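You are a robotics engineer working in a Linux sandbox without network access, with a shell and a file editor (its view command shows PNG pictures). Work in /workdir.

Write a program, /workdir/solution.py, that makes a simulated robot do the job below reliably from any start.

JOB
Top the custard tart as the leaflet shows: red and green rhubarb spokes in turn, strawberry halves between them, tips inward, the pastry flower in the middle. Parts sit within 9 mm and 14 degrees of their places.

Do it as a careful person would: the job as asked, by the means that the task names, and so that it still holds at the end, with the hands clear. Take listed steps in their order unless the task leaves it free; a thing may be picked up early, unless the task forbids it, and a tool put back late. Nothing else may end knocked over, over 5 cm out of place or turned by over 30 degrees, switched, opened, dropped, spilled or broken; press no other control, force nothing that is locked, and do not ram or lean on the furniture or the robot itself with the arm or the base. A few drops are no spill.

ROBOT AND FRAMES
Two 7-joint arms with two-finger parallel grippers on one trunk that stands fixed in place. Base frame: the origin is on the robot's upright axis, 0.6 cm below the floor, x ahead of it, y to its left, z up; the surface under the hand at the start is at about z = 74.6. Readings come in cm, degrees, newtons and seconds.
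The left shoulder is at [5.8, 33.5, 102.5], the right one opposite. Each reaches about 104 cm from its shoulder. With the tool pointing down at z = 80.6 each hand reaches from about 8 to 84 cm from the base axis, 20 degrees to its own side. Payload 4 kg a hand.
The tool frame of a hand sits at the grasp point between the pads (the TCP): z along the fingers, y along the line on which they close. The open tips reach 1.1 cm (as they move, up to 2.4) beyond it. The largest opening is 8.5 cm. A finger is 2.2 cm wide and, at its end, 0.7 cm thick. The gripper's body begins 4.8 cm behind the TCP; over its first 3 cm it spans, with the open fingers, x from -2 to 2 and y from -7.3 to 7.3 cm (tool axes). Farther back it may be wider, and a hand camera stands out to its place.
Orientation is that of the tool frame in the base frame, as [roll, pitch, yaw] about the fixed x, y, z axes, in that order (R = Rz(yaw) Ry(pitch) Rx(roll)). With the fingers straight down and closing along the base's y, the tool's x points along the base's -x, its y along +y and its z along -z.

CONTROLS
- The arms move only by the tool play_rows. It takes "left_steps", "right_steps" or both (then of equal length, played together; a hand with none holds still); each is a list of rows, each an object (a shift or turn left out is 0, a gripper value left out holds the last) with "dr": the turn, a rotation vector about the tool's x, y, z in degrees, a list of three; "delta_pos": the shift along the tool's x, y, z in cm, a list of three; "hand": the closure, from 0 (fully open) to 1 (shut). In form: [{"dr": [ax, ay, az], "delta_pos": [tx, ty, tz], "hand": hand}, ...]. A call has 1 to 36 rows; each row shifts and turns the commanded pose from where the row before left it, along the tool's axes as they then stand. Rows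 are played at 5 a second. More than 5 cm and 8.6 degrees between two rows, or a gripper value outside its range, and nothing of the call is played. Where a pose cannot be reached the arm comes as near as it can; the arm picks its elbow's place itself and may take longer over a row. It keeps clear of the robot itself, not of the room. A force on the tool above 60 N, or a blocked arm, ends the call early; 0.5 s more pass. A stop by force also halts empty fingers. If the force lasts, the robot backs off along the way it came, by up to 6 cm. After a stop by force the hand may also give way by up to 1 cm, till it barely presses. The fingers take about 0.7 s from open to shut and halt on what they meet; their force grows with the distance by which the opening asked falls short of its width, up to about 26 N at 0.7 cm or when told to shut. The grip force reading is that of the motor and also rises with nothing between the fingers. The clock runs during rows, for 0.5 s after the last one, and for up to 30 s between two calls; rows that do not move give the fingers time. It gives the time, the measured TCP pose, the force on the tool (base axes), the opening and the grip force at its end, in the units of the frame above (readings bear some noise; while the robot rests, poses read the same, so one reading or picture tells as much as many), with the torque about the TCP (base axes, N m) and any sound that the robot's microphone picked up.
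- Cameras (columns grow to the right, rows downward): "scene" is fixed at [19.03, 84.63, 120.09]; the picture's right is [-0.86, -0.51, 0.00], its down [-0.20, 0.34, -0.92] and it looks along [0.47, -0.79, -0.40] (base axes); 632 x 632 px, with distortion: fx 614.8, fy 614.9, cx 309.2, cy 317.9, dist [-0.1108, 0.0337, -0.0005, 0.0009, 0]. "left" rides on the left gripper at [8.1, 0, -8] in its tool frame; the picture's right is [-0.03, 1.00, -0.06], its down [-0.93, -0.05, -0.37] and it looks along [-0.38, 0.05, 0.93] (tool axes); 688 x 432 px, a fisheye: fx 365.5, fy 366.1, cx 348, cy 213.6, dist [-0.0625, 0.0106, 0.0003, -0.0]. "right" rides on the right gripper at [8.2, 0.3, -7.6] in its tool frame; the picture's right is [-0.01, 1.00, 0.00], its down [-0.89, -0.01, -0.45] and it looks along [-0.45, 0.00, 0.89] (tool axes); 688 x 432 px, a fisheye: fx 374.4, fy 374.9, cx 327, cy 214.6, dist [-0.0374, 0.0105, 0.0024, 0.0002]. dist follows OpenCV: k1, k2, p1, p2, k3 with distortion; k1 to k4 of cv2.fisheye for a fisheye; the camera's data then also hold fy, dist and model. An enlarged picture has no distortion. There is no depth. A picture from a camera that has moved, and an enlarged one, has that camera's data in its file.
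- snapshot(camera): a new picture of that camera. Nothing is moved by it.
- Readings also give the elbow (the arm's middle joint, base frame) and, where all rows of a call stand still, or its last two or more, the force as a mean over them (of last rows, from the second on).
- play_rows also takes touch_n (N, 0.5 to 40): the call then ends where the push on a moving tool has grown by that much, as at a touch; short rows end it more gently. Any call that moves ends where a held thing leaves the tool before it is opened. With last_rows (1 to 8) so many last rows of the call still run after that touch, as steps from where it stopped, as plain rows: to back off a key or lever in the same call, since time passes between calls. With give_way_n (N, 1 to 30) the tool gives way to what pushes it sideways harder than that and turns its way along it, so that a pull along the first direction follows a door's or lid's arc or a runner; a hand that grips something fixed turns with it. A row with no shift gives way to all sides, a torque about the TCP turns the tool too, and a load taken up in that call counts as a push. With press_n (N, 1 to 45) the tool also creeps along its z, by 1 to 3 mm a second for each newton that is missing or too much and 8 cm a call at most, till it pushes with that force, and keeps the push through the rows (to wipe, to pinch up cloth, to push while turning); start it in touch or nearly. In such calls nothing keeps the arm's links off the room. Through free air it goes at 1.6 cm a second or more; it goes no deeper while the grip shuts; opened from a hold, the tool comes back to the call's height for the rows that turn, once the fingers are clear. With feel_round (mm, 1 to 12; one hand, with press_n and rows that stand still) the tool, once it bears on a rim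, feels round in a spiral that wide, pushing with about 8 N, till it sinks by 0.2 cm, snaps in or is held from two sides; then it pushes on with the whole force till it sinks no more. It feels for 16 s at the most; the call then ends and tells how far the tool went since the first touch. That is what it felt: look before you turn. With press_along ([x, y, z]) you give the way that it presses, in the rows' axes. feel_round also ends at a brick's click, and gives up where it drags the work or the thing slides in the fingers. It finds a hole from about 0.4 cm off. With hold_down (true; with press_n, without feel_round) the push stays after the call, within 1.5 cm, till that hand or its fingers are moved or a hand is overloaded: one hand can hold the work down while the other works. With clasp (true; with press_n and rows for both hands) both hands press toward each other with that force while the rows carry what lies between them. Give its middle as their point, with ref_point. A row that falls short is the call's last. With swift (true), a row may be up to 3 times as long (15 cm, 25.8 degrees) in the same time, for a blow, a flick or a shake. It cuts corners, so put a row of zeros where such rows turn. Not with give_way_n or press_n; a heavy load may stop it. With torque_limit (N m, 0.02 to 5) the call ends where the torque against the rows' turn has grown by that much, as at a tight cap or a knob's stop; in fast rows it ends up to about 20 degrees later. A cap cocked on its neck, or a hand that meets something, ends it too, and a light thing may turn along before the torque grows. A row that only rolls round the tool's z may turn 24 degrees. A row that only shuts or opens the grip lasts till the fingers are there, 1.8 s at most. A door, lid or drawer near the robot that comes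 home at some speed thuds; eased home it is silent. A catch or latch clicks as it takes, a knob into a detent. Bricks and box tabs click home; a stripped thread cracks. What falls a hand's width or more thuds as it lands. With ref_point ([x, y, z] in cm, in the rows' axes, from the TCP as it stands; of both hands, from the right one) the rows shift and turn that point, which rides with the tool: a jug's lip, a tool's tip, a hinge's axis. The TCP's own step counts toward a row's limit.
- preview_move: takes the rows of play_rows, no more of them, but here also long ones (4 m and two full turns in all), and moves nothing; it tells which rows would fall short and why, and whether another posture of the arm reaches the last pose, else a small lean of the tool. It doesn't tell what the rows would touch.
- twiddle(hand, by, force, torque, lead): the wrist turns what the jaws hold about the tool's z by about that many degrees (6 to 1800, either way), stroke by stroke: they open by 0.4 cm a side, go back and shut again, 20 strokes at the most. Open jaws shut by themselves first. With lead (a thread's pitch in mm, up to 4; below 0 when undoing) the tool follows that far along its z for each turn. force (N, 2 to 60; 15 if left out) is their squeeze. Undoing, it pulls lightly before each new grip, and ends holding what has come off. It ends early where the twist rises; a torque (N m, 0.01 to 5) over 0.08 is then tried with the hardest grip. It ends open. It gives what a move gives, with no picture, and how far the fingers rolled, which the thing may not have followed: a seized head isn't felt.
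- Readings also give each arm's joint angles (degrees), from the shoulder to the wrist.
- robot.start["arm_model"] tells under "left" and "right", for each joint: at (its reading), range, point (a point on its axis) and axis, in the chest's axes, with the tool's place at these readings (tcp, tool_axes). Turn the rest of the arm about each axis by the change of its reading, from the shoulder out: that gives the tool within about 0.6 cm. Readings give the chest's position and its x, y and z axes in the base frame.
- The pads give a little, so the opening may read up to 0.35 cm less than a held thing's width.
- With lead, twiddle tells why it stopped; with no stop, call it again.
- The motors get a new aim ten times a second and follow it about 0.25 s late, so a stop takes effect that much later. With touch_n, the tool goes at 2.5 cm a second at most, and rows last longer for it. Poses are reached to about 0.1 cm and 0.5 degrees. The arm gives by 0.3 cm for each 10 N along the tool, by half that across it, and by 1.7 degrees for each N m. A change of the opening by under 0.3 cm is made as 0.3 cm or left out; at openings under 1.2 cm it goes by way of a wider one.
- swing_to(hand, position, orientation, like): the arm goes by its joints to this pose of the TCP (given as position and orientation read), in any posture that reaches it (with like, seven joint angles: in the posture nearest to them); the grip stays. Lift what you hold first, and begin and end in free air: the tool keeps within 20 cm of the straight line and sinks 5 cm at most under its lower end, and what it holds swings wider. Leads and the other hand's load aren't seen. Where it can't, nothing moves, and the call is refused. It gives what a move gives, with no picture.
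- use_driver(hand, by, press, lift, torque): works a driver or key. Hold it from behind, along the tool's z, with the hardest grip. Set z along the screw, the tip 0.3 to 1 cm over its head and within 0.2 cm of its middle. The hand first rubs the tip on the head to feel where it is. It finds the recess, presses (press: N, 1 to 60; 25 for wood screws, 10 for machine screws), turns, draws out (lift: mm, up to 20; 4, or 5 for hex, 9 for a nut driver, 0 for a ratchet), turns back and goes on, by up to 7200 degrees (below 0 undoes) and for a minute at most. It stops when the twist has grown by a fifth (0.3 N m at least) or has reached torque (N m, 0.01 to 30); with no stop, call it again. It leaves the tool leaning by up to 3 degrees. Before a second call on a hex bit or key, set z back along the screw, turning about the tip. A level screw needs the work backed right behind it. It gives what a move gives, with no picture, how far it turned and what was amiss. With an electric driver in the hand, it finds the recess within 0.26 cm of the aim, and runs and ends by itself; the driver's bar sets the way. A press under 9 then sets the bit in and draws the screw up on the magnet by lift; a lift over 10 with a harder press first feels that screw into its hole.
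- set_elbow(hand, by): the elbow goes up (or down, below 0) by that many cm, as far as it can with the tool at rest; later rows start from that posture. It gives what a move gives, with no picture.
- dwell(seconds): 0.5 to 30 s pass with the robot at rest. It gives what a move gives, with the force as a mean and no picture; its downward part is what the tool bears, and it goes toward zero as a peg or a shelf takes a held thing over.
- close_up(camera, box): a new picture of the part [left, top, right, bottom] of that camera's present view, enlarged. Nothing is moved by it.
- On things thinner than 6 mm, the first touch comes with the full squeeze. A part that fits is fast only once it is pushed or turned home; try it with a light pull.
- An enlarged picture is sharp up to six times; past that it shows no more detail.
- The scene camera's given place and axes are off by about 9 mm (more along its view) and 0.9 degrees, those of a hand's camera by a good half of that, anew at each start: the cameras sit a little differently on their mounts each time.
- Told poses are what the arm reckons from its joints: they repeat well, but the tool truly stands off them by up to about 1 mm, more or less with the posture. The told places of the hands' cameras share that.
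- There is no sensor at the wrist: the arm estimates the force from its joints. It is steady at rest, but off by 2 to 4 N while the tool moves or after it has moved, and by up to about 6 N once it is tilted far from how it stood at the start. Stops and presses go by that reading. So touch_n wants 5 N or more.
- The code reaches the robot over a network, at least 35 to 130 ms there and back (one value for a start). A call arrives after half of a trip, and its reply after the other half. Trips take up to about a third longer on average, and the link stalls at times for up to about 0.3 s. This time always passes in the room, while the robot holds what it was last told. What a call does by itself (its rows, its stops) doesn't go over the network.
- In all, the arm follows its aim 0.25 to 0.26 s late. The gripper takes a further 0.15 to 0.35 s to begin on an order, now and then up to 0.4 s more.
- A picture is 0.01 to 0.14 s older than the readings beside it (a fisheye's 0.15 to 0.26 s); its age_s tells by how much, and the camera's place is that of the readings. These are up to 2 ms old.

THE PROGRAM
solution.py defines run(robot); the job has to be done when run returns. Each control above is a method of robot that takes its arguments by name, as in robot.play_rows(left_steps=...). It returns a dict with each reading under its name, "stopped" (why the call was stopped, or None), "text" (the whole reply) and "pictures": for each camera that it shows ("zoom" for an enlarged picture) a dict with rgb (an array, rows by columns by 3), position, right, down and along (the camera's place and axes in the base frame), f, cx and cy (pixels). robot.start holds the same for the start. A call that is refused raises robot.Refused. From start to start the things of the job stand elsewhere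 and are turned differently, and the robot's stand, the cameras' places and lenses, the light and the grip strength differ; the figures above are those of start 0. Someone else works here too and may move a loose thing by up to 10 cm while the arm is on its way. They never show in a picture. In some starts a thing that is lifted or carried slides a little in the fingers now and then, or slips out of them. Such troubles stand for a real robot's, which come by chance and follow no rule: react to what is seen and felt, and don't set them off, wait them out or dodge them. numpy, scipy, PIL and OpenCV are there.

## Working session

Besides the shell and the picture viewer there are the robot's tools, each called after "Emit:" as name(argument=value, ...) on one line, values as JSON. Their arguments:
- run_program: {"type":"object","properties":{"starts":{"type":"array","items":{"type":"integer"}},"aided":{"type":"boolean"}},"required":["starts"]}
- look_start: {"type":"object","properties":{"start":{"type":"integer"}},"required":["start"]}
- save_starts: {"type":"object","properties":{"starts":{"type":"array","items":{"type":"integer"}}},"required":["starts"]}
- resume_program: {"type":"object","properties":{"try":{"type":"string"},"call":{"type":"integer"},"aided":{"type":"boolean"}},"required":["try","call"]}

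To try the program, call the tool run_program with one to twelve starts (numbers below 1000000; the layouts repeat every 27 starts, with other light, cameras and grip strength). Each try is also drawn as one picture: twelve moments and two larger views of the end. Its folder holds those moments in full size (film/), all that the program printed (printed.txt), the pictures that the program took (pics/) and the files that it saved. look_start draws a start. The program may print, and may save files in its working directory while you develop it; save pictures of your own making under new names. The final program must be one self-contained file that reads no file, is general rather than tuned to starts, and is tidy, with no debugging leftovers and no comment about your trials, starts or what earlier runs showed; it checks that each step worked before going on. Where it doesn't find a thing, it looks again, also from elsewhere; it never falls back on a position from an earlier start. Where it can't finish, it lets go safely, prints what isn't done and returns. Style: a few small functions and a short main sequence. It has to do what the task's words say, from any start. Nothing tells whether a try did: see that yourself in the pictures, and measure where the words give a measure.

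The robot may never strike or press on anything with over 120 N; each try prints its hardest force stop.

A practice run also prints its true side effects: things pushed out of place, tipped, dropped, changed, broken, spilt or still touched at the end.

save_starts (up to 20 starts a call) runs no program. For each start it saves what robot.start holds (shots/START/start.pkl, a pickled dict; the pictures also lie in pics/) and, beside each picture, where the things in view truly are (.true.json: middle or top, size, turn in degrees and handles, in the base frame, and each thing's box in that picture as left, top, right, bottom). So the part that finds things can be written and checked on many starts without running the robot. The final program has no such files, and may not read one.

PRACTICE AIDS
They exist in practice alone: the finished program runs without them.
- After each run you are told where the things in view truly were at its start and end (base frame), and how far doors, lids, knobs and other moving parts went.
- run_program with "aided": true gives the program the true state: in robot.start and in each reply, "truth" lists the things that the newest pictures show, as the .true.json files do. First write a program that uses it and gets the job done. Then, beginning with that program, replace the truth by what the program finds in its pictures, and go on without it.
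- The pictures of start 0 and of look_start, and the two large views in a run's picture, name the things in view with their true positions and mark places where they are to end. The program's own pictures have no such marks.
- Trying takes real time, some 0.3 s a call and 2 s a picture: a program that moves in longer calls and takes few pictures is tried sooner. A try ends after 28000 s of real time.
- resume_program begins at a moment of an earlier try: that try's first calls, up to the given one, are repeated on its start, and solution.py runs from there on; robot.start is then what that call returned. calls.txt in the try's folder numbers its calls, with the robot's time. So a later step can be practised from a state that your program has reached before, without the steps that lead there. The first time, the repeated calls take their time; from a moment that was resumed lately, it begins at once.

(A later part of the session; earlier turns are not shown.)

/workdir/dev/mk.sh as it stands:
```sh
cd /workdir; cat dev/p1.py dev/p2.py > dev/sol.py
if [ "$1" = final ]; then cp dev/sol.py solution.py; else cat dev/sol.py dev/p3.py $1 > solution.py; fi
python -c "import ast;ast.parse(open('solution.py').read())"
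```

```bash
cd /workdir; sed -n 1,420p dev/p2.py
```

```text
# ---------------------------------------------------------------- the arms

UPPER_ARM, FOREARM, HAND_LENGTH = 42.08, 31.44, 30.95
JOINT_LOW, JOINT_HIGH = np.array([[-90, -30, -1, 18, -75, 15, -168], [90, 120, 1, 140, 75, 112, 168]])
TOUCH_FORCE = 6                                     # newtons on the tool
EMPTY_GRIP, PASTRY_GRIP, FRUIT_GRIP = 0.13, 0.2, 0.6     # newtons between the fingers


class Trouble(Exception):
    """The job cannot go on."""


def tool_pose(position, yaw, lean=0, roll=0):
    """Fingers down, the camera looking toward yaw; a lean points the fingers that way too."""
    return pose(position, yaw, -lean, roll) @ pose(pitch=180)


def shifted(tool, shift):
    return pose(shift) @ tool


class Arm:
    def __init__(self, robot, name):
        self.robot, self.name, self.side = robot, name, 1 if name == "left" else -1
        self.shoulder = np.add(robot.start["chest position"], [6, 33 * self.side, 0])
        self.mount, self.partner = np.eye(4), None
        self.berth, self.parked = np.array([40, 3 + 30 * self.side, 98]), False
        self.note(robot.start)

    def note(self, reply):
        """Keep the readings of a reply; true if its call ran to the end."""
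        position, angles, self.joints, self.gap, self.grip_force = (
            reply[f"{self.name}_{key}"] for key in ("position", "orientation", "joint angles", "finger_gap", "finger_force"))
        self.tool, self.stop = pose(position, *angles[::-1]), reply.get("stopped") or ""
        return not self.stop

    def heading(self, points):
        return np.degrees(np.arctan2(points[..., 1] - self.shoulder[1], points[..., 0] - self.shoulder[0]))

    def joints_for(self, tool):
        """The joint angles for a tool pose, with the elbow up."""
        wrist = moved(tool, [0, 0, -HAND_LENGTH])
        stretch, heading = np.linalg.norm(wrist - self.shoulder, axis=-1), self.heading(wrist)
        elbow = np.arccos(np.clip((stretch ** 2 - UPPER_ARM ** 2 - FOREARM ** 2) / (2 * UPPER_ARM * FOREARM), -1, 1))
        slope = (np.arccos((wrist[..., 2] - self.shoulder[2]) / stretch)
                 - np.arctan2(FOREARM * np.sin(elbow), UPPER_ARM + FOREARM * np.cos(elbow)))
        hand = np.linalg.inv(pose(yaw=heading, pitch=np.degrees(slope + elbow))) @ tool @ pose(yaw=180)
        twist, bend, spin = Rotation.from_matrix(hand[..., :3, :3]).as_euler("ZYZ", degrees=True).T
        return np.stack([-self.side * heading, np.degrees(slope), 0 * slope, np.degrees(elbow),
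                         self.side * twist, bend, self.side * spin], -1)

    def tool_at(self, joints):
        heading, slope, _, elbow, twist, bend, spin = joints.T
        return (pose(self.shoulder, -self.side * heading, slope) @ pose([0, 0, UPPER_ARM], 0, elbow)
                @ pose([0, 0, FOREARM], self.side * twist, bend) @ pose([0, 0, HAND_LENGTH], self.side * spin + 180))

    def reaches(self, tool):
        joints = self.joints_for(tool)
        return ((joints > JOINT_LOW) & (joints < JOINT_HIGH)).all(-1)

    def drawn_in(self, tool, distance):
        return shifted(tool, moved(pose(yaw=self.heading(tool[:3, 3])), [-distance, 0, 0]))

    def is_at(self, tool):
        return np.allclose(self.tool[:3, 3], tool[:3, 3], atol=1) and np.allclose(self.tool[:3, :3], tool[:3, :3], atol=0.06)

    def swing(self, tool, splits=2):
        """Go to a pose by the joints; where the robot finds no way, in halves, and at last straight."""
        joints, angles = self.joints_for(tool), Rotation.from_matrix(tool[:3, :3]).as_euler("xyz", degrees=True)
        try:
            self.note(self.robot.swing_to(hand=self.name, position=tool[:3, 3].tolist(),
                                          orientation=angles.tolist(), like=joints.tolist()))
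        except self.robot.Refused:
            if not splits:
                self.glide(tool, 3)
            elif self.swing(self.tool_at((self.joints_for(self.tool) + joints) / 2), splits - 1):
                self.swing(tool, splits - 1)
        return self.is_at(tool)

    def play(self, rows, **options):
        return self.note(self.robot.play_rows(**{f"{self.name}_steps": rows}, **options))

    def glide(self, tool, step=1.0, **options):
        """Move straight to a pose nearby, by at most step cm a row."""
        way = np.linalg.inv(self.tool) @ tool
        turn = Rotation.from_matrix(way[:3, :3]).as_rotvec(degrees=True)
        count = int(np.clip(math.ceil(max(np.linalg.norm(way[:3, 3]) / step, np.linalg.norm(turn) / 6)), 1, 35))
        rows = [{"dr": (turn / count).tolist(),
                 "delta_pos": Rotation.from_rotvec(-turn * i / count, degrees=True).apply(way[:3, 3] / count).tolist()}
                for i in range(count)]
        return self.play(rows + [{"delta_pos": [0, 0, 0]}], **options)

    def lower(self, tool, step=0.15):
        """Go down gently. Give None on arrival, or the height at which the hand twice met something."""
        touches = []
        while len(touches) < 4:
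            if self.glide(tool, step, touch_n=TOUCH_FORCE):
                return None
            touches.append(self.tool[2, 3])
            if any(abs(touches[-1] - earlier) < 0.2 for earlier in touches[:-1]):
                break
            self.glide(shifted(self.tool, [0, 0, 0.6]))
        self.glide(shifted(self.tool, [0, 0, 0.1]))
        return touches[-1]

    def skim(self, tool):
        """Feel for the surface just under a pose, then come to rest barely clear of it."""
        self.glide(shifted(tool, [0, 0, -0.32]), 0.1)
        contact = self.tool[2, 3] - tool[2, 3]
        for clearance in (0.8, 0.15):
            self.glide(shifted(tool, [0, 0, contact + clearance]), 0.2)

    def open_to(self, gap):
        self.play([{"hand": float(np.clip(1 - gap / FULL_GAP, 0, 1))}])

    def grips_above(self, force):
        """Whether the grip force exceeds this one, from as many readings as their noise calls for."""
        readings = [self.grip_force]
        while abs(np.mean(readings) - force) < (0.15 + force / 2) / math.sqrt(len(readings)) and len(readings) < 10:
            self.note(self.robot.dwell(seconds=0.5))
            readings.append(self.grip_force)
        return np.mean(readings) > force
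< truncated lines 180-185 >
...metre.
        """
        step = 0.06
        while not self.grips_above(force):
            gap = self.gap
            if gap < width - 0.8:
                return False
            self.open_to(gap + 0.3)
            self.open_to(gap - step)
            step = 0.06 if self.gap < gap else step + 0.015
        return True

    def holds(self):
        return self.grips_above(EMPTY_GRIP)

    def look(self):
        self.note(self.robot.dwell(seconds=0.5))
        return View(self.robot.snapshot(camera=self.name)["pictures"][self.name], self.tool, self.gap, self.mount)

    def rise_to(self, height):
        if self.tool[2, 3] < height - 3:
            self.swing(shifted(self.drawn_in(self.tool, 5), [0, 0, height - self.tool[2, 3]]))

    def park(self, spin=0):
        """Go out of the other arm's way."""
        if not self.parked:
            self.rise_to(self.berth[2] - 7)
            self.parked = self.swing(tool_pose(self.berth, self.heading(self.berth) + 180 - self.side * spin))

    def take_turn(self):
        self.partner.park()
        self.parked = False


# ---------------------------------------------------------------- room for the hand

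CARRY_HEIGHT, VIEW_HEIGHT, SIDE_LIMIT = 8.3, 21, 56          # of the TCP over the table; of the hand beside the tart
HAND_BALLS = np.array([(8.5, 0, -9, 3), (5, 0, -12, 3), (7, 0, -19, 3.5), (-5, 0, -11.5, 2.2), (0, 4.8, -5.2, 2.6),
                       (0, -4.8, -5.2, 2.6), (0, 0, -5, 2.6), (0, 0, -11, 4.5), (0, 0, -19, 5.5), (0, 0, -29, 6)])


def hover(scene, tool):
    """The pose at carrying height above a tool pose."""
    raised = tool.copy()
    raised[..., 2, 3] = scene.table + CARRY_HEIGHT
    return raised


def obstacles(scene, except_for=()):
    """Points on the boards, the rim, the leaflet and the parts."""
    rim = np.vstack([ring(radius, RIM_TOP - CUSTARD_TOP, 240) for radius in (RIM_INNER - 0.05, 10.85, RIM_OUTER + 0.1)])
    sheet = grid((0, -LEAFLET_WIDTH / 2 - 1), (LEAFLET_HEIGHT + 1, LEAFLET_WIDTH / 2 + 1.5), 0, 0.7).reshape(-1, 3)
    sheet = sheet[:, [0, 1, 0]] * [LEAFLET_BACK / LEAFLET_HEIGHT, 1, 1]
    tops = [moved(board, grid(-BOARD_SIZE / 2, BOARD_SIZE / 2 + 0.1, 0, 1 / 3).reshape(-1, 3)) for board in scene.boards]
    return np.vstack([*tops, moved(scene.tart, rim), moved(scene.leaflet, sheet),
                      *(part.body[::2] for part in scene.parts if part not in except_for)])


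def hand_room(scene, arm, tools, points):
    """For each tool pose, how far the gripper's body, camera and wrist stay from everything."""
    middles = moved(tools, HAND_BALLS[:, :3])
    room = np.min([cKDTree(points).query(middles, distance_upper_bound=9)[0], middles[..., 2] - scene.table,
                   SIDE_LIMIT - abs(middles[..., 1] - scene.tart[1, 3]), apart(middles, arm.partner.berth) - 19], 0)
    return (room - HAND_BALLS[:, 3]).min(-1)


def finger_room(tools, points, width, opening):
    """For each tool pose, how far the fingers stay from the points while they open beyond a width."""
    points = points[apart(points, tools[:, :3, 3].mean(0)) < width / 2 + 4]
    local = moved(np.linalg.inv(tools), points)
    x, y, z = abs(local[..., 0]), abs(local[..., 1]) - width / 2, local[..., 2] - tip_reach(width)
    room = np.full(len(tools), 1.0)
    for half, thickness, back in ((1.1, 0.7, 0), (1.4, 1.9, 1.8)):
        beyond = np.stack([x - half, np.maximum(y - opening / 2 - thickness, -y), z + back])
        distance = np.linalg.norm(np.maximum(beyond, 0), axis=0) + np.minimum(beyond.max(0), 0)
        room = np.minimum(room, distance.min(-1, initial=1))
    return room


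def travel(arm, scene, goal):
    """Swing to a pose, drawing the hand in and up on the way as far as it takes to clear everything."""
    arm.take_turn()
    points, routes = obstacles(scene), []
    for distance, rise in ((0, 0), (0, 2.5), (6, 2.5), (12, 5), (12, 12)):
        ends = [shifted(arm.drawn_in(tool, distance), [0, 0, np.clip(scene.table + CARRY_HEIGHT + rise - tool[2, 3], 0, rise)])
                for tool in (arm.tool, goal)]
        path = arm.tool_at(np.linspace(*map(arm.joints_for, ends), 20)[1:-1])
        room = min(hand_room(scene, arm, path, points).min(), path[:, 2, 3].min() - scene.table - CARRY_HEIGHT + 2.5, 1.5)
        routes.append((room, ends + [goal] if rise else [goal]))
    return all(arm.swing(tool) for tool in max(routes, key=lambda route: route[0])[1])


# ---------------------------------------------------------------- choosing the next move

# A grip's closing direction and the pads' place in a part's frame, and how far up the fingertips still hold.
Grip = namedtuple("Grip", "axis point width rise cost")
Move = namedtuple("Move", "cost arm part width pick drop result")


def make_grips(turns, alongs, width, rise, cost):
    return [Grip(pose(yaw=turn)[:3, 0], [along, 0, 0.5], width, rise, cost + abs(along - alongs[0]))
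            for turn in turns for along in alongs]


def outline_grip(shape, turn, rise, cost):
    """A grip on the two points of a part that stand out farthest in a direction."""
    axis = pose(yaw=turn)[:3, 0]
    ends = shape.body[np.argsort(shape.body @ axis)[[0, -1]]]
    return Grip(axis, [*ends.mean(0)[:2], 0.5], np.ptp(ends @ axis), rise, cost)


STICK_GRIPS = make_grips((90, 270), (0, 1.2, -1.2), 1.8, 0.5, 0) + make_grips((0, 180), (0,), 5.8, 0.85, 1.5)
BERRY_GRIPS = (make_grips((90, 270), (-0.5, -0.8, -1.1), 2.8, 0.6, 0) + make_grips((0, 180), (0,), 3.2, 0.5, 4)
               + [outline_grip(SHAPES[BERRY], turn, 0.5, 4) for turn in range(0, 360, 30) if turn % 90])
GRIPS = {FLOWER: make_grips(np.arange(22.5, 360, 45), (0,), 4.6, 0.2, 0), RED: STICK_GRIPS, GREEN: STICK_GRIPS,
         BERRY: BERRY_GRIPS}
LEAN, ROLL, RISE = np.array(list(itertools.product(range(-56, 36, 7), (0, -6, 6), (0, 0.4, 0.85)))).T
STANCE_COST = (LEAN / 20) ** 2 + abs(ROLL) / 4 + 6 * RISE
PICK_OPENING, REGRIP_COST, IMPOSSIBLE = 0.8, 4, 1000.0


def fingertip_depth(tools, width):
    """The height of the lowest corner of the fingertips."""
    corners = [(x, y * (width / 2 + 0.9), tip_reach(width)) for x in (-1.1, 1.1) for y in (-1, 1)]
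    return moved(tools, corners)[..., 2].min(-1)


def grasps(part, grip):
    """The tool poses, one for each stance, that take a part by a grip."""
    axis, point = part.pose[:3, :3] @ grip.axis, moved(part.pose, grip.point)
    tools = tool_pose((0, 0, 0), math.degrees(math.atan2(axis[1], axis[0])) - 90, LEAN, ROLL)
    pads = moved(tools, [0, 0, tip_reach(grip.width)]) + tools[:, :3, 0] * np.clip(LEAN / 40, -1.1, 1.1)[:, None]
    floor = part.body[abs((part.body - point) @ np.cross(axis, [0, 0, 1])) < 1.1, 2].min()
    tools[:, 2, 3] = floor + 0.12 + RISE - fingertip_depth(tools, grip.width)
    tools[:, :2, 3] = (point - pads)[:, :2]
    return tools


def pose_costs(scene, arms, tools, points, width, opening):
    """For each arm and tool pose, how awkward it is to go down there."""
    tight = 0.5 - finger_room(tools, points[points[:, 2] > fingertip_depth(tools, width).min() + 0.1], width, opening)
    cost = 20 * np.maximum(tight, 0) ** 2 + IMPOSSIBLE * (tight > 0.65)
    for failed in scene.failures:
        cost += 3 * (apart(tools[:, :3, 3], failed[:3, 3]) < 3) * (tools[:, :3, 1] @ failed[:3, 1] > 0.9)
    near = np.array([2 - hand_room(scene, arm, tools, points) for arm in arms])
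    reached = np.array([arm.reaches(tools) & arm.reaches(hover(scene, tools)) for arm in arms])
    return cost + np.maximum(near, 0) ** 2 + IMPOSSIBLE * ((near > 1.8) | ~reached)


def options(scene, arms, part, points, opening):
    """The tool poses for a part, by grip and stance, and their costs by grip, arm and stance."""
    tools = [grasps(part, grip) for grip in GRIPS[part.kind]]
    return np.array(tools), np.array([pose_costs(scene, arms, poses, points, grip.width, opening)
                                      for poses, grip in zip(tools, GRIPS[part.kind])])


def pick_options(scene, arms, part):
    tools, costs = options(scene, arms, part, obstacles(scene, [part]), PICK_OPENING)
    for cost, grip in zip(costs, GRIPS[part.kind]):
        slope = abs(part.pose[2, :3] @ grip.axis)
        too_high = RISE + abs(np.radians(ROLL)) * (grip.width + 0.9) - (0 if part.is_dome else grip.rise)
        cost += (grip.cost + STANCE_COST + 8 * slope ** 2 + 25 * np.maximum(too_high, 0)
                 + IMPOSSIBLE * ((slope > 0.7) | (too_high > 0.45)))
    return tools, costs


def drop_options(scene, arms, place, points):
    """As options, for each of the ways round in which a part fills the place."""
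    turned = [Part(place.kind, place.pose @ pose(yaw=turn)) for turn in range(0, 360, place.shape.symmetry)]
    return [(result, *options(scene, arms, result, points, 0)) for result in turned]


def direct_move(arms, part, picks, drops):
    """The best way from where a part lies straight to a place."""
    costs = np.array([picks[1] + costs for _, _, costs in drops]) + IMPOSSIBLE * (abs(LEAN) > 30)
    way, grip, arm, stance = np.unravel_index(costs.argmin(), costs.shape)
    result, tools, _ = drops[way]
    return Move(costs.min() + IMPOSSIBLE * (tilt_of(part.pose) > 5), arms[arm], part, GRIPS[part.kind][grip].width,
                picks[0][grip, stance], tools[grip, stance], result)


def free_spot(scene):
    """A bare spot on the table in front of the tart, which both arms reach."""
    spots = np.array([scene.tart[:3, 3] + [x, y, -CUSTARD_TOP] for x in (-20, -26) for y in (0, 8, -8)])
    return spots[np.minimum(cKDTree(obstacles(scene)).query(spots)[0], 7).argmax()]


def regrip_move(scene, arms, part, picks):
    """The best way to lay a part on a free spot: upright, or on edge if it lies upside down."""
    if tilt_of(part.pose) > 140:
        up, slack = part.pose[:3, 0 if part.kind == BERRY else 1], 10
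    else:
        up, slack = part.pose[:3, 2], max(20, tilt_of(part.pose) - 90)
    upright = up @ picks[0][..., :3, :3] @ tool_pose((0, 0, 0), 0, LEAN, ROLL)[:, 2, :3].T
    tilts = np.degrees(np.arccos(np.clip(upright, -1, 1)))
    costs = picks[1] + 0.6 * np.maximum(tilts.min(-1) - slack, 0).clip(max=25)[:, None]
    grip, arm, stance = np.unravel_index(costs.argmin(), costs.shape)
    width, pick = GRIPS[part.kind][grip].width, picks[0][grip, stance]
    held = np.linalg.inv(pick) @ part.pose
    tools = np.vstack([tool_pose((0, 0, 0), yaw, LEAN, ROLL) for yaw in range(0, 360, 30)])
    lowest = np.minimum(moved(tools @ held, part.shape.body)[..., 2].min(-1), fingertip_depth(tools, width) - 0.15)
    tools[:, :3, 3] = free_spot(scene) - np.column_stack([(tools @ held)[:, :2, 3], lowest])
    drop_costs = (pose_costs(scene, [arms[arm]], tools, obstacles(scene, [part]), width, PICK_OPENING)[0]
                  + np.tile(tilts[grip, stance], 12) + abs((tools @ held)[:, 0, 0]))
    drop = tools[drop_costs.argmin()]
    result = Part(part.kind, pose([*(drop @ held)[:2, 3], scene.table], yaw_of(drop @ held)))
    return Move(costs.min() + REGRIP_COST + IMPOSSIBLE * (drop_costs.min() > IMPOSSIBLE), arms[arm], part, width,
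                pick, drop, result)


def best_move(scene, arms, parts, goals):
    """Share the parts out among the places, and give the easiest of those moves."""
    points = obstacles(scene, parts)
    all_drops = [drop_options(scene, arms, place, points) for place in goals]
    moves = []
    for part in parts:
        picks = pick_options(scene, arms, part)
        regrip = regrip_move(scene, arms, part, picks)
        moves.append([min(direct_move(arms, part, picks, drops),
                          regrip._replace(cost=regrip.cost + min((costs + STANCE_COST).min() for _, _, costs in drops)),
                          key=lambda move: move.cost) for drops in all_drops] or [regrip])
    pairs = linear_sum_assignment([[min(move.cost, IMPOSSIBLE) for move in row] for row in moves])
    return min((moves[i][j] for i, j in zip(*pairs)), key=lambda move: move.cost)


def next_move(scene, arms):
    """First clear what lies amiss on the tart, then follow the leaflet; failing that, move what is in the way."""
    kind, loose = scene.open_places()[0].kind, scene.loose_parts()
    amiss = [part for part in loose if scene.on_tart(part.middle)]
    wanted = [part for part in loose if part.kind == kind and part not in amiss]

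    def goals(part):
        return [place for place in scene.open_places() if place.kind == part.kind == kind
                and all(overlap(place, other) < 0.1 for other in amiss if other is not part)]

    choices = [([part], goals(part)) for part in amiss]
    choices += [(wanted, goals(wanted[0]))] if wanted and goals(wanted[0]) else []
    choices += [([part], []) for part in loose if any(0 < apart(part.middle, other.middle) < 6 for other in wanted)]
    moves = (best_move(scene, arms, *choice) for choice in choices)
    return next((move for move in moves if move.cost < 40), None)


# ---------------------------------------------------------------- looking round

NOMINAL_TABLE, FIRST_LOOKS = 74.6, [(64, 3), (62, 18), (62, -12)]
SEARCH_SPOTS = [(0, 0), (0, 26), (0, -26), (-20, 0), (-16, 32), (-16, -32), (14, 34), (14, -34)]     # from the tart


def look_round(arm, spot, table, twist=0):
    """Pictures of a spot from four sides."""
    arm.take_turn()
    arm.rise_to(table + VIEW_HEIGHT - 3)
    views = []
    for spin in sorted(np.array([-135, -45, 45, 135]) + twist, reverse=arm.joints[6] > 0):
        yaw = arm.heading(spot) + 180 - arm.side * spin
        tool = tool_pose(moved(pose([*spot[:2], table], yaw), [-4, 0, VIEW_HEIGHT]), yaw)
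        tool = arm.drawn_in(tool, max(apart(tool[:3, 3], arm.shoulder) - 67, 0))
        if not (arm.swing(tool) or "left the tool" in arm.stop and arm.swing(tool)):
            raise Trouble(f"the {arm.name} arm met something on its way")
        views.append(arm.look())
    return views


def inspect(scene, arms, spot):
    """Bring what is known around a spot up to date, looking from other sides each time."""
    arm = min(arms, key=lambda arm: apart(spot, arm.shoulder) + 5 * arm.parked)
    arm.open_to(FULL_GAP)
    scene.inspections += 1
    views = look_round(arm, spot, scene.table, wrap(17 * scene.inspections, 44))
    if apart(spot, scene.tart[:3, 3]) < 8:
        scene.locate_tart(views)
    scene.locate_parts(views, spot[:2])
    scene.align_pattern()


def search(scene, arms, near):
    """Look near a spot, and then farther and farther off until no part is missing."""
    middle = scene.tart[:2, 3]
    spots = [middle + np.clip(near[:2] - middle, (-22, -34), (14, 34))]
    for spot in spots + sorted(middle + SEARCH_SPOTS, key=lambda spot: apart(spot, near)):
        inspect(scene, arms, spot)
        if not scene.lacks_parts():
            break


def feel_table(arm, spot):
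    """The table's height, by touch."""
    arm.open_to(2.8)
    tool = tool_pose([*spot, NOMINAL_TABLE + tip_reach(2.8)], arm.heading(spot) + 180)
    arm.swing(shifted(tool, [0, 0, 7]))
    arm.glide(shifted(tool, [0, 0, 2.5]))
```

```bash
cd /workdir && sed -n 118,132p dev/p2.py; echo ......; sed -n 420,590p dev/p2.py
```

```text
    def grips_above(self, force):
        """Whether the grip force exceeds this one, from as many readings as their noise calls for."""
        readings = [self.grip_force]
        while abs(np.mean(readings) - force) < (0.15 + force / 2) / math.sqrt(len(readings)) and len(readings) < 10:
            self.note(self.robot.dwell(seconds=0.5))
            readings.append(self.grip_force)
        return np.mean(readings) > force

    def squeeze(self, width, force):
        """Close on a part until it is held with a light force; false if the fingers meet nothing.

        The jaws move by whole millimetres, three at the least, and crush what holds them back by
        more than one. So each step takes a run-up and asks for as little as will gain a millimetre.
        """
        step = 0.06
......
    arm.glide(shifted(tool, [0, 0, 2.5]))
    for depth in (0.5, 3.5):
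        if (touch := arm.lower(shifted(tool, [0, 0, -depth]), step=0.1)) is not None:
            arm.glide(shifted(arm.tool, [0, 0, 6]), 2)
            return touch - tip_reach(2.8)
    raise Trouble("the table top was not felt")


def survey(arms, ahead):
    """Feel the table, calibrate the hand cameras and find the things; None if the tart does not show."""
    first = look_round(arms[0], np.array(ahead), NOMINAL_TABLE)
    middle = rough_tart(first, NOMINAL_TABLE + CUSTARD_TOP)[:2]
    scene = Scene(feel_table(arms[0], middle - [24, 0]))
    tart_views, side_views, sides = {}, {}, {arm: middle + [0, 26 * arm.side] for arm in arms}
    for arm in arms:
        arm.berth = np.array([32, middle[1] + 32 * arm.side, scene.table + 24])
        arm.open_to(FULL_GAP)
        tart_views[arm] = first if arm is arms[0] else look_round(arm, middle, scene.table)
        side_views[arm] = look_round(arm, sides[arm], scene.table)
        arm.mount = rough_mount(tart_views[arm] + side_views[arm], scene.table + 1.15)
        for view in tart_views[arm] + side_views[arm]:
            view.set_mount(arm.mount)
    over_tart, beside = sum(tart_views.values(), []), sum(side_views.values(), [])
    for _ in range(2):                                  # the second time with the refined mounts
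        if not scene.locate_tart(over_tart):
            return None
        scene.locate_fixtures(over_tart + beside)
        scene.parts = []
        for arm in arms:
            scene.locate_parts(side_views[arm], sides[arm], 26)
            own = [part for part in scene.parts if apart(part.middle, sides[arm]) < 26]
            arm.mount = refine_mount(arm.mount, tart_views[arm] + side_views[arm], own)
            scene.locate_parts(side_views[arm], sides[arm], 26, 24)
    scene.align_pattern()
    return scene


def find_things(arms):
    for arm in arms:
        arm.park(spin=np.clip(arm.joints[6], -150, 150))
    for ahead in FIRST_LOOKS:
        if scene := survey(arms, ahead):
            if scene.lacks_parts():
                search(scene, arms, scene.tart[:3, 3])
            return scene
    raise Trouble("the tart was not found")


# ---------------------------------------------------------------- moving a part

MOST_MOVES = 45


def let_go(arm, scene):
    """Open just enough to free what is held, and rise clear of it."""
    arm.open_to(arm.gap + 0.55)
    arm.glide(shifted(arm.tool, [0, 0, 1.5]), 0.4)
    arm.glide(hover(scene, arm.tool), 1.5)


def set_down(arm, scene, tool):
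    arm.glide(shifted(tool, [0, 0, 1.8]))
    if arm.holds():
        arm.lower(shifted(tool, [0, 0, 0.05]))
    let_go(arm, scene)


def tart_stayed(arm, scene):
    """Whether the tart still stands where it stood. If one picture leaves doubt, look round and come back."""
    def shows(views):
        middle, _, clarity = fit_rim([view.without(scene.parts) for view in views], scene.tart[:3, 3])
        return clarity > CLEAR_RIM / 2 and apart(middle, scene.tart[:3, 3]) < 0.45

    back = arm.tool
    return shows([arm.look()]) or shows(look_round(arm, scene.tart[:3, 3], scene.table)) and travel(arm, scene, back)


def pick_up(scene, move):
    """Look at the part once more, then grip it lightly and lift it."""
    arm, part, expected = move.arm, move.part, move.part.pose
    if not travel(arm, scene, hover(scene, move.pick)):
        return False
    arm.open_to(move.width + PICK_OPENING)
    found_again = sum(apart(failed[:3, 3], move.pick[:3, 3]) < 2 for failed in scene.failures) > 1
    if not (scene.confirm(part, [arm.look()]) or found_again):
        return False
    tool = part.pose @ np.linalg.inv(expected) @ move.pick
    arm.glide(shifted(tool, [0, 0, 2]))
    if arm.lower(tool) is None and part.is_dome and not scene.on_tart(part.middle):
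        arm.skim(tool)
    scene.parts = [other for other in scene.parts if other is not part]
    if arm.tool[2, 3] < tool[2, 3] + 0.35 and arm.squeeze(move.width, PASTRY_GRIP if part.kind == FLOWER else FRUIT_GRIP):
        arm.glide(shifted(arm.tool, [0, 0, 0.5]), 0.25)
        if arm.holds() and arm.glide(hover(scene, arm.tool)) and arm.holds():
            return True
    let_go(arm, scene)
    return False


def put_down(scene, arms, move):
    """Carry the part to its place, set it down gently and look how it lies; or else take it back."""
    arm, result, final = move.arm, move.result, scene.on_tart(move.result.middle)
    ready = travel(arm, scene, hover(scene, move.drop)) and (not final or tart_stayed(arm, scene))
    if not arm.holds():
        return False
    if not ready:
        if travel(arm, scene, hover(scene, move.pick)):
            set_down(arm, scene, move.pick)
        elif arm.holds():
            raise Trouble(f"the {arm.name} arm met something on its way")
        inspect(scene, arms, scene.tart[:3, 3])
        return False
    set_down(arm, scene, move.drop)
    if not final:
        search(scene, arms, result.middle)
        return True
    scene.parts.append(result)
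    confirmed = scene.confirm(result, [arm.look()])
    scene.align_pattern()
    return confirmed and result not in scene.loose_parts()


def top_tart(scene, arms):
    """Move part after part, until a look from all sides shows every place filled."""
    fruitless = 0
    for _ in range(MOST_MOVES):
        if not scene.open_places():
            inspect(scene, arms, scene.tart[:3, 3])
            if not scene.open_places():
                return
        move = next_move(scene, arms)
        fruitless = 0 if move else fruitless + 1
        if fruitless > 2:
            raise Trouble(f"no {scene.open_places()[0].kind} was found that could be laid")
        if not move:
            search(scene, arms, scene.tart[:3, 3])
        elif not (pick_up(scene, move) and put_down(scene, arms, move)):
            scene.failures.append(move.pick)
            search(scene, arms, move.arm.tool[:3, 3])
    raise Trouble("too many moves went wrong")


def give_up(scene, arms, reason):
    """Lay down what is held, and say what is left to do."""
    for arm in arms:
        if scene and arm.holds():
            arm.lower(shifted(arm.tool, [0, 0, scene.table + 0.2 - fingertip_depth(arm.tool, arm.gap)]))
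            let_go(arm, scene)
    missing = Counter(place.kind for place in (scene.open_places() if scene else places(np.eye(4))))
    print(f"Not done, because {reason}. Not in place:", ", ".join(f"{count} x {kind}" for kind, count in missing.items()))


def run(robot):
    arms = left, right = Arm(robot, "left"), Arm(robot, "right")
    left.partner, right.partner = right, left
    scene = None
    try:
        scene = find_things(arms)
        top_tart(scene, arms)
        print("The tart is topped.")
    except (Trouble, robot.Refused) as reason:
        give_up(scene, arms, reason)
    for arm in arms:
        arm.park()
```

```bash
cd /workdir && sed -n 318,420p dev/p1.py; sh dev/mk.sh final; python - <<'E'
import ast,re,collections
src=open('/workdir/solution.py').read()
t=ast.parse(src)
names=collections.Counter(re.findall(r'[A-Za-z_][A-Za-z_0-9]*',src))
for n in ast.walk(t):
    if isinstance(n,(ast.FunctionDef,ast.ClassDef)) and names[n.name]<2: print('unused def',n.name)
    if isinstance(n,ast.Name) and isinstance(n.ctx,ast.Store) and names[n.id]<2: print('unused name',n.id)
    if isinstance(n,(ast.Import,ast.ImportFrom)):
        for a in n.names:
            if names[(a.asname or a.name)]<2: print('unused import',a.name)
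print(max(len(l) for l in src.splitlines()), len(src.splitlines()))
E
```

```text
    core = np.median(redness[0, :12, 11:14])
    contrast = max(np.median((redness[0] - core)[expected > 0.7] / expected[expected > 0.7]), 0.3)
    error = 0.8 * (np.clip((redness - core) / contrast, 0, 1.1) - expected)[:, seen]
    return points[seen], error[0], (error[1:] - error[0]).T / 0.03


def fit_errors(part, view):
    return (face_errors if part.face_up else outline_errors)(part, view)


def misfit(part, views):
    """The mean error. Its geometric mean over the views forgives one that glare has spoilt."""
    errors = [fit_errors(part, view)[1] for view in views]
    means = [abs(np.clip(error, -0.5, 0.3)).mean() for error in errors if len(error)]
    return np.prod(means) ** (1 / len(means)) if len(means) >= min(2, len(views)) else 1.0


def robust_weights(errors, scale):
    return 1 / np.sqrt(1 + (errors / scale) ** 2) / 0.15


def fit(part, views, freedom=LOOSE, rounds=12):
    """Shift and turn a part until its outline matches all the views."""
    part, strayed = Part(part.kind, part.pose.copy()), np.zeros(6)
    for scale in np.geomspace(0.5, 0.07, rounds):
        points, errors, slopes = map(np.concatenate, zip(*(fit_errors(part, v) for v in views)))
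        pivot, weights = part.middle, robust_weights(errors, scale)
        rows = np.hstack([slopes, np.cross(points - pivot, slopes)]) * weights[:, None]
        step = -np.linalg.solve(rows.T @ rows + np.diag(freedom ** -2.0 + 2),
                                rows.T @ (errors * weights) + strayed / freedom ** 2)
        strayed += step
        part.pose[:3, 3] -= pivot
        part.pose = nudge(step) @ part.pose
        part.pose[:3, 3] += pivot
    return part


def turned_by_petals(part, views):
    """The part as it is; but a flower, whose jam is round, turned to match the dark creases between its petals."""
    if part.kind != FLOWER:
        return part
    rings, creases = np.array([ring(r, 0.9, 360) for r in (1.3, 1.5, 1.7)]) + part.pose[:3, 3], 0
    for view in views:
        brightness = view.sample(view.log, rings).mean((0, 2))
        broad, fine = (ndimage.gaussian_filter1d(brightness, width, mode="wrap") for width in (7.5, 1.8))
        creases += ((broad - fine) * view.sees(rings[-1])).reshape(8, 45).sum(0)
    return Part(FLOWER, part.pose @ pose(yaw=wrap(creases.argmax() + 22.5 - yaw_of(part.pose), 45)))


def best_fit(guesses, views):
    """Fit all guesses roughly and the likeliest ones finely, each at its own height and tilt."""
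    rough = sorted((fit(guess, views, LEVEL, 5) for guess in guesses), key=lambda part: misfit(part, views))
    return min((fit(part, views, LEVEL) for part in rough[:3]), key=lambda part: misfit(part, views))


def likeliest(explanations, views):
    return min(explanations, key=lambda pair: pair[0] * (misfit(pair[1], views) + 0.015))[1]


def cut_faces(views, area):
    """The spots of a grid at which an upturned berry may lie, each with its yaw."""
    points, pattern, _ = CUT_FACE
    redness = vote(views, area, lambda view: view.redness)[1].astype(np.float32)
    window, yaws, scores = grid((-10, -10), (11, 11), 0, 1) * apart(area[1, 0], area[0, 0]), range(0, 360, 20), []
    for yaw in yaws:
        where = (moved(pose(yaw=-yaw), window) - points[0, 0]) / apart(points[1, 0], points[0, 0])
        turned = ndimage.map_coordinates(pattern, np.moveaxis(where, -1, 0)[:2], np.float32, order=1)
        scores.append(np.pad(cv2.matchTemplate(redness, turned, cv2.TM_CCOEFF_NORMED), 10))
    best = np.max(scores, 0)
    peaks = (best > 0.6) & (best == ndimage.maximum_filter(best, 10))
    return zip(area[peaks], np.take(yaws, np.argmax(scores, 0)[peaks]))


def overlap(a, b):
    """How deep two parts would have to reach into each other."""
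    if apart(a.middle, b.middle) > 6:
        return 0
    return max(-(moved(np.linalg.inv(p.pose), q.body) @ p.shape.faces[:, :3].T + p.shape.faces[:, 3]).max(1).min()
               for p, q in ((a, b), (b, a)))


# ---------------------------------------------------------------- finding the tart, the leaflet and the boards

WORK_AREA = (36, -54), (94, 62)
CLEAR_RIM = 0.28


def edge_map(view, area):
    """The strength of colour edges on a level grid, as a function of their direction."""
    colours = view.sample(view.log, area)
    along_x, along_y = (ndimage.gaussian_filter(colours, (1, 1, 0), order=o) for o in ((1, 0, 0), (0, 1, 0)))
    tensor = np.stack([(a * b).sum(-1) for a, b in ((along_x, along_x), (along_x, along_y), (along_y, along_y))])
    return tensor * view.sees(area)


def rough_tart(views, height, step=0.2):
    """The middle of the best circle of the rim's size."""
    area = grid(*WORK_AREA, height, step)
    x, y = np.mgrid[-60:61, -60:61] * step
    radius = np.hypot(x, y) + 1e-6
    band = ((radius > RIM_INNER - 0.3) & (radius < RIM_OUTER + 0.3)) / radius ** 2
    score = 0
    for view in views:
129 1282
```

```bash
cd /workdir && sh dev/mk.sh final && cp solution.py dev/sol_050.py && cat dev/ev.py && grep -n "open(\|pickle\|truth" solution.py
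```

```text
# true end errors from end.json (aided runs) or from a pasted "truly, at the end" line: ev.py RUN | ev.py -f file
import sys,json,glob,re,numpy as np
wrap=lambda a,p=360:(a+p/2)%p-p/2
def judge(T):
    c=np.array([t for t in T if t['name'].startswith('custard')][0]['centre']);P=[t for t in T if t['name'][:3] in('red','gre','str')]
    def errs(a):
        E=[]
        for t in P:
            k=t['name'][0];r,a0,st,sym={'r':(6.4,0,90,180),'g':(6.4,45,90,180),'s':(8.13,22.5,45,360)}[k]
            A=a+a0+np.arange(0,360,st);d=np.hypot(*(np.array(t['centre'][:2])-c[:2]-r*np.stack([np.cos(np.radians(A)),np.sin(np.radians(A))],1)).T);i=d.argmin()
            E.append((d[i],wrap(t['yaw']-A[i]-180,sym),k,i,t['centre'][2]-c[2]))
        return E
    a=min(np.arange(0,90,.25),key=lambda a:sum(min(e[0],1)**2 for e in errs(a)));E=errs(a)
    ok=len({e[2:4] for e in E})==len(E) and all(e[0]<.9 and abs(e[1])<14 for e in E)
    S=[e for e in E if e[2]!='s'];B=[e for e in E if e[2]=='s']
    return f"{'OK ' if ok else 'BAD'} n{len(E)} sticks max {max(e[0] for e in S):.2f}cm {max(abs(e[1]) for e in S):.0f}deg; berries max {max(e[0] for e in B):.2f}cm, yaws {[round(e[1]) for e in B]} z {min(e[4] for e in E):.1f}..{max(e[4] for e in E):.1f}"
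if __name__=='__main__':
  for f in sorted(sum((glob.glob(f'runs/{a}*/end.json') for a in sys.argv[1:]),[])):
    T=json.load(open(f))
    if isinstance(T, dict): T = T.get('things') or sum((v if isinstance(v, list) else v.get('things', []) for v in T.values()), [])
    print(f[5:-9],judge(T))
```

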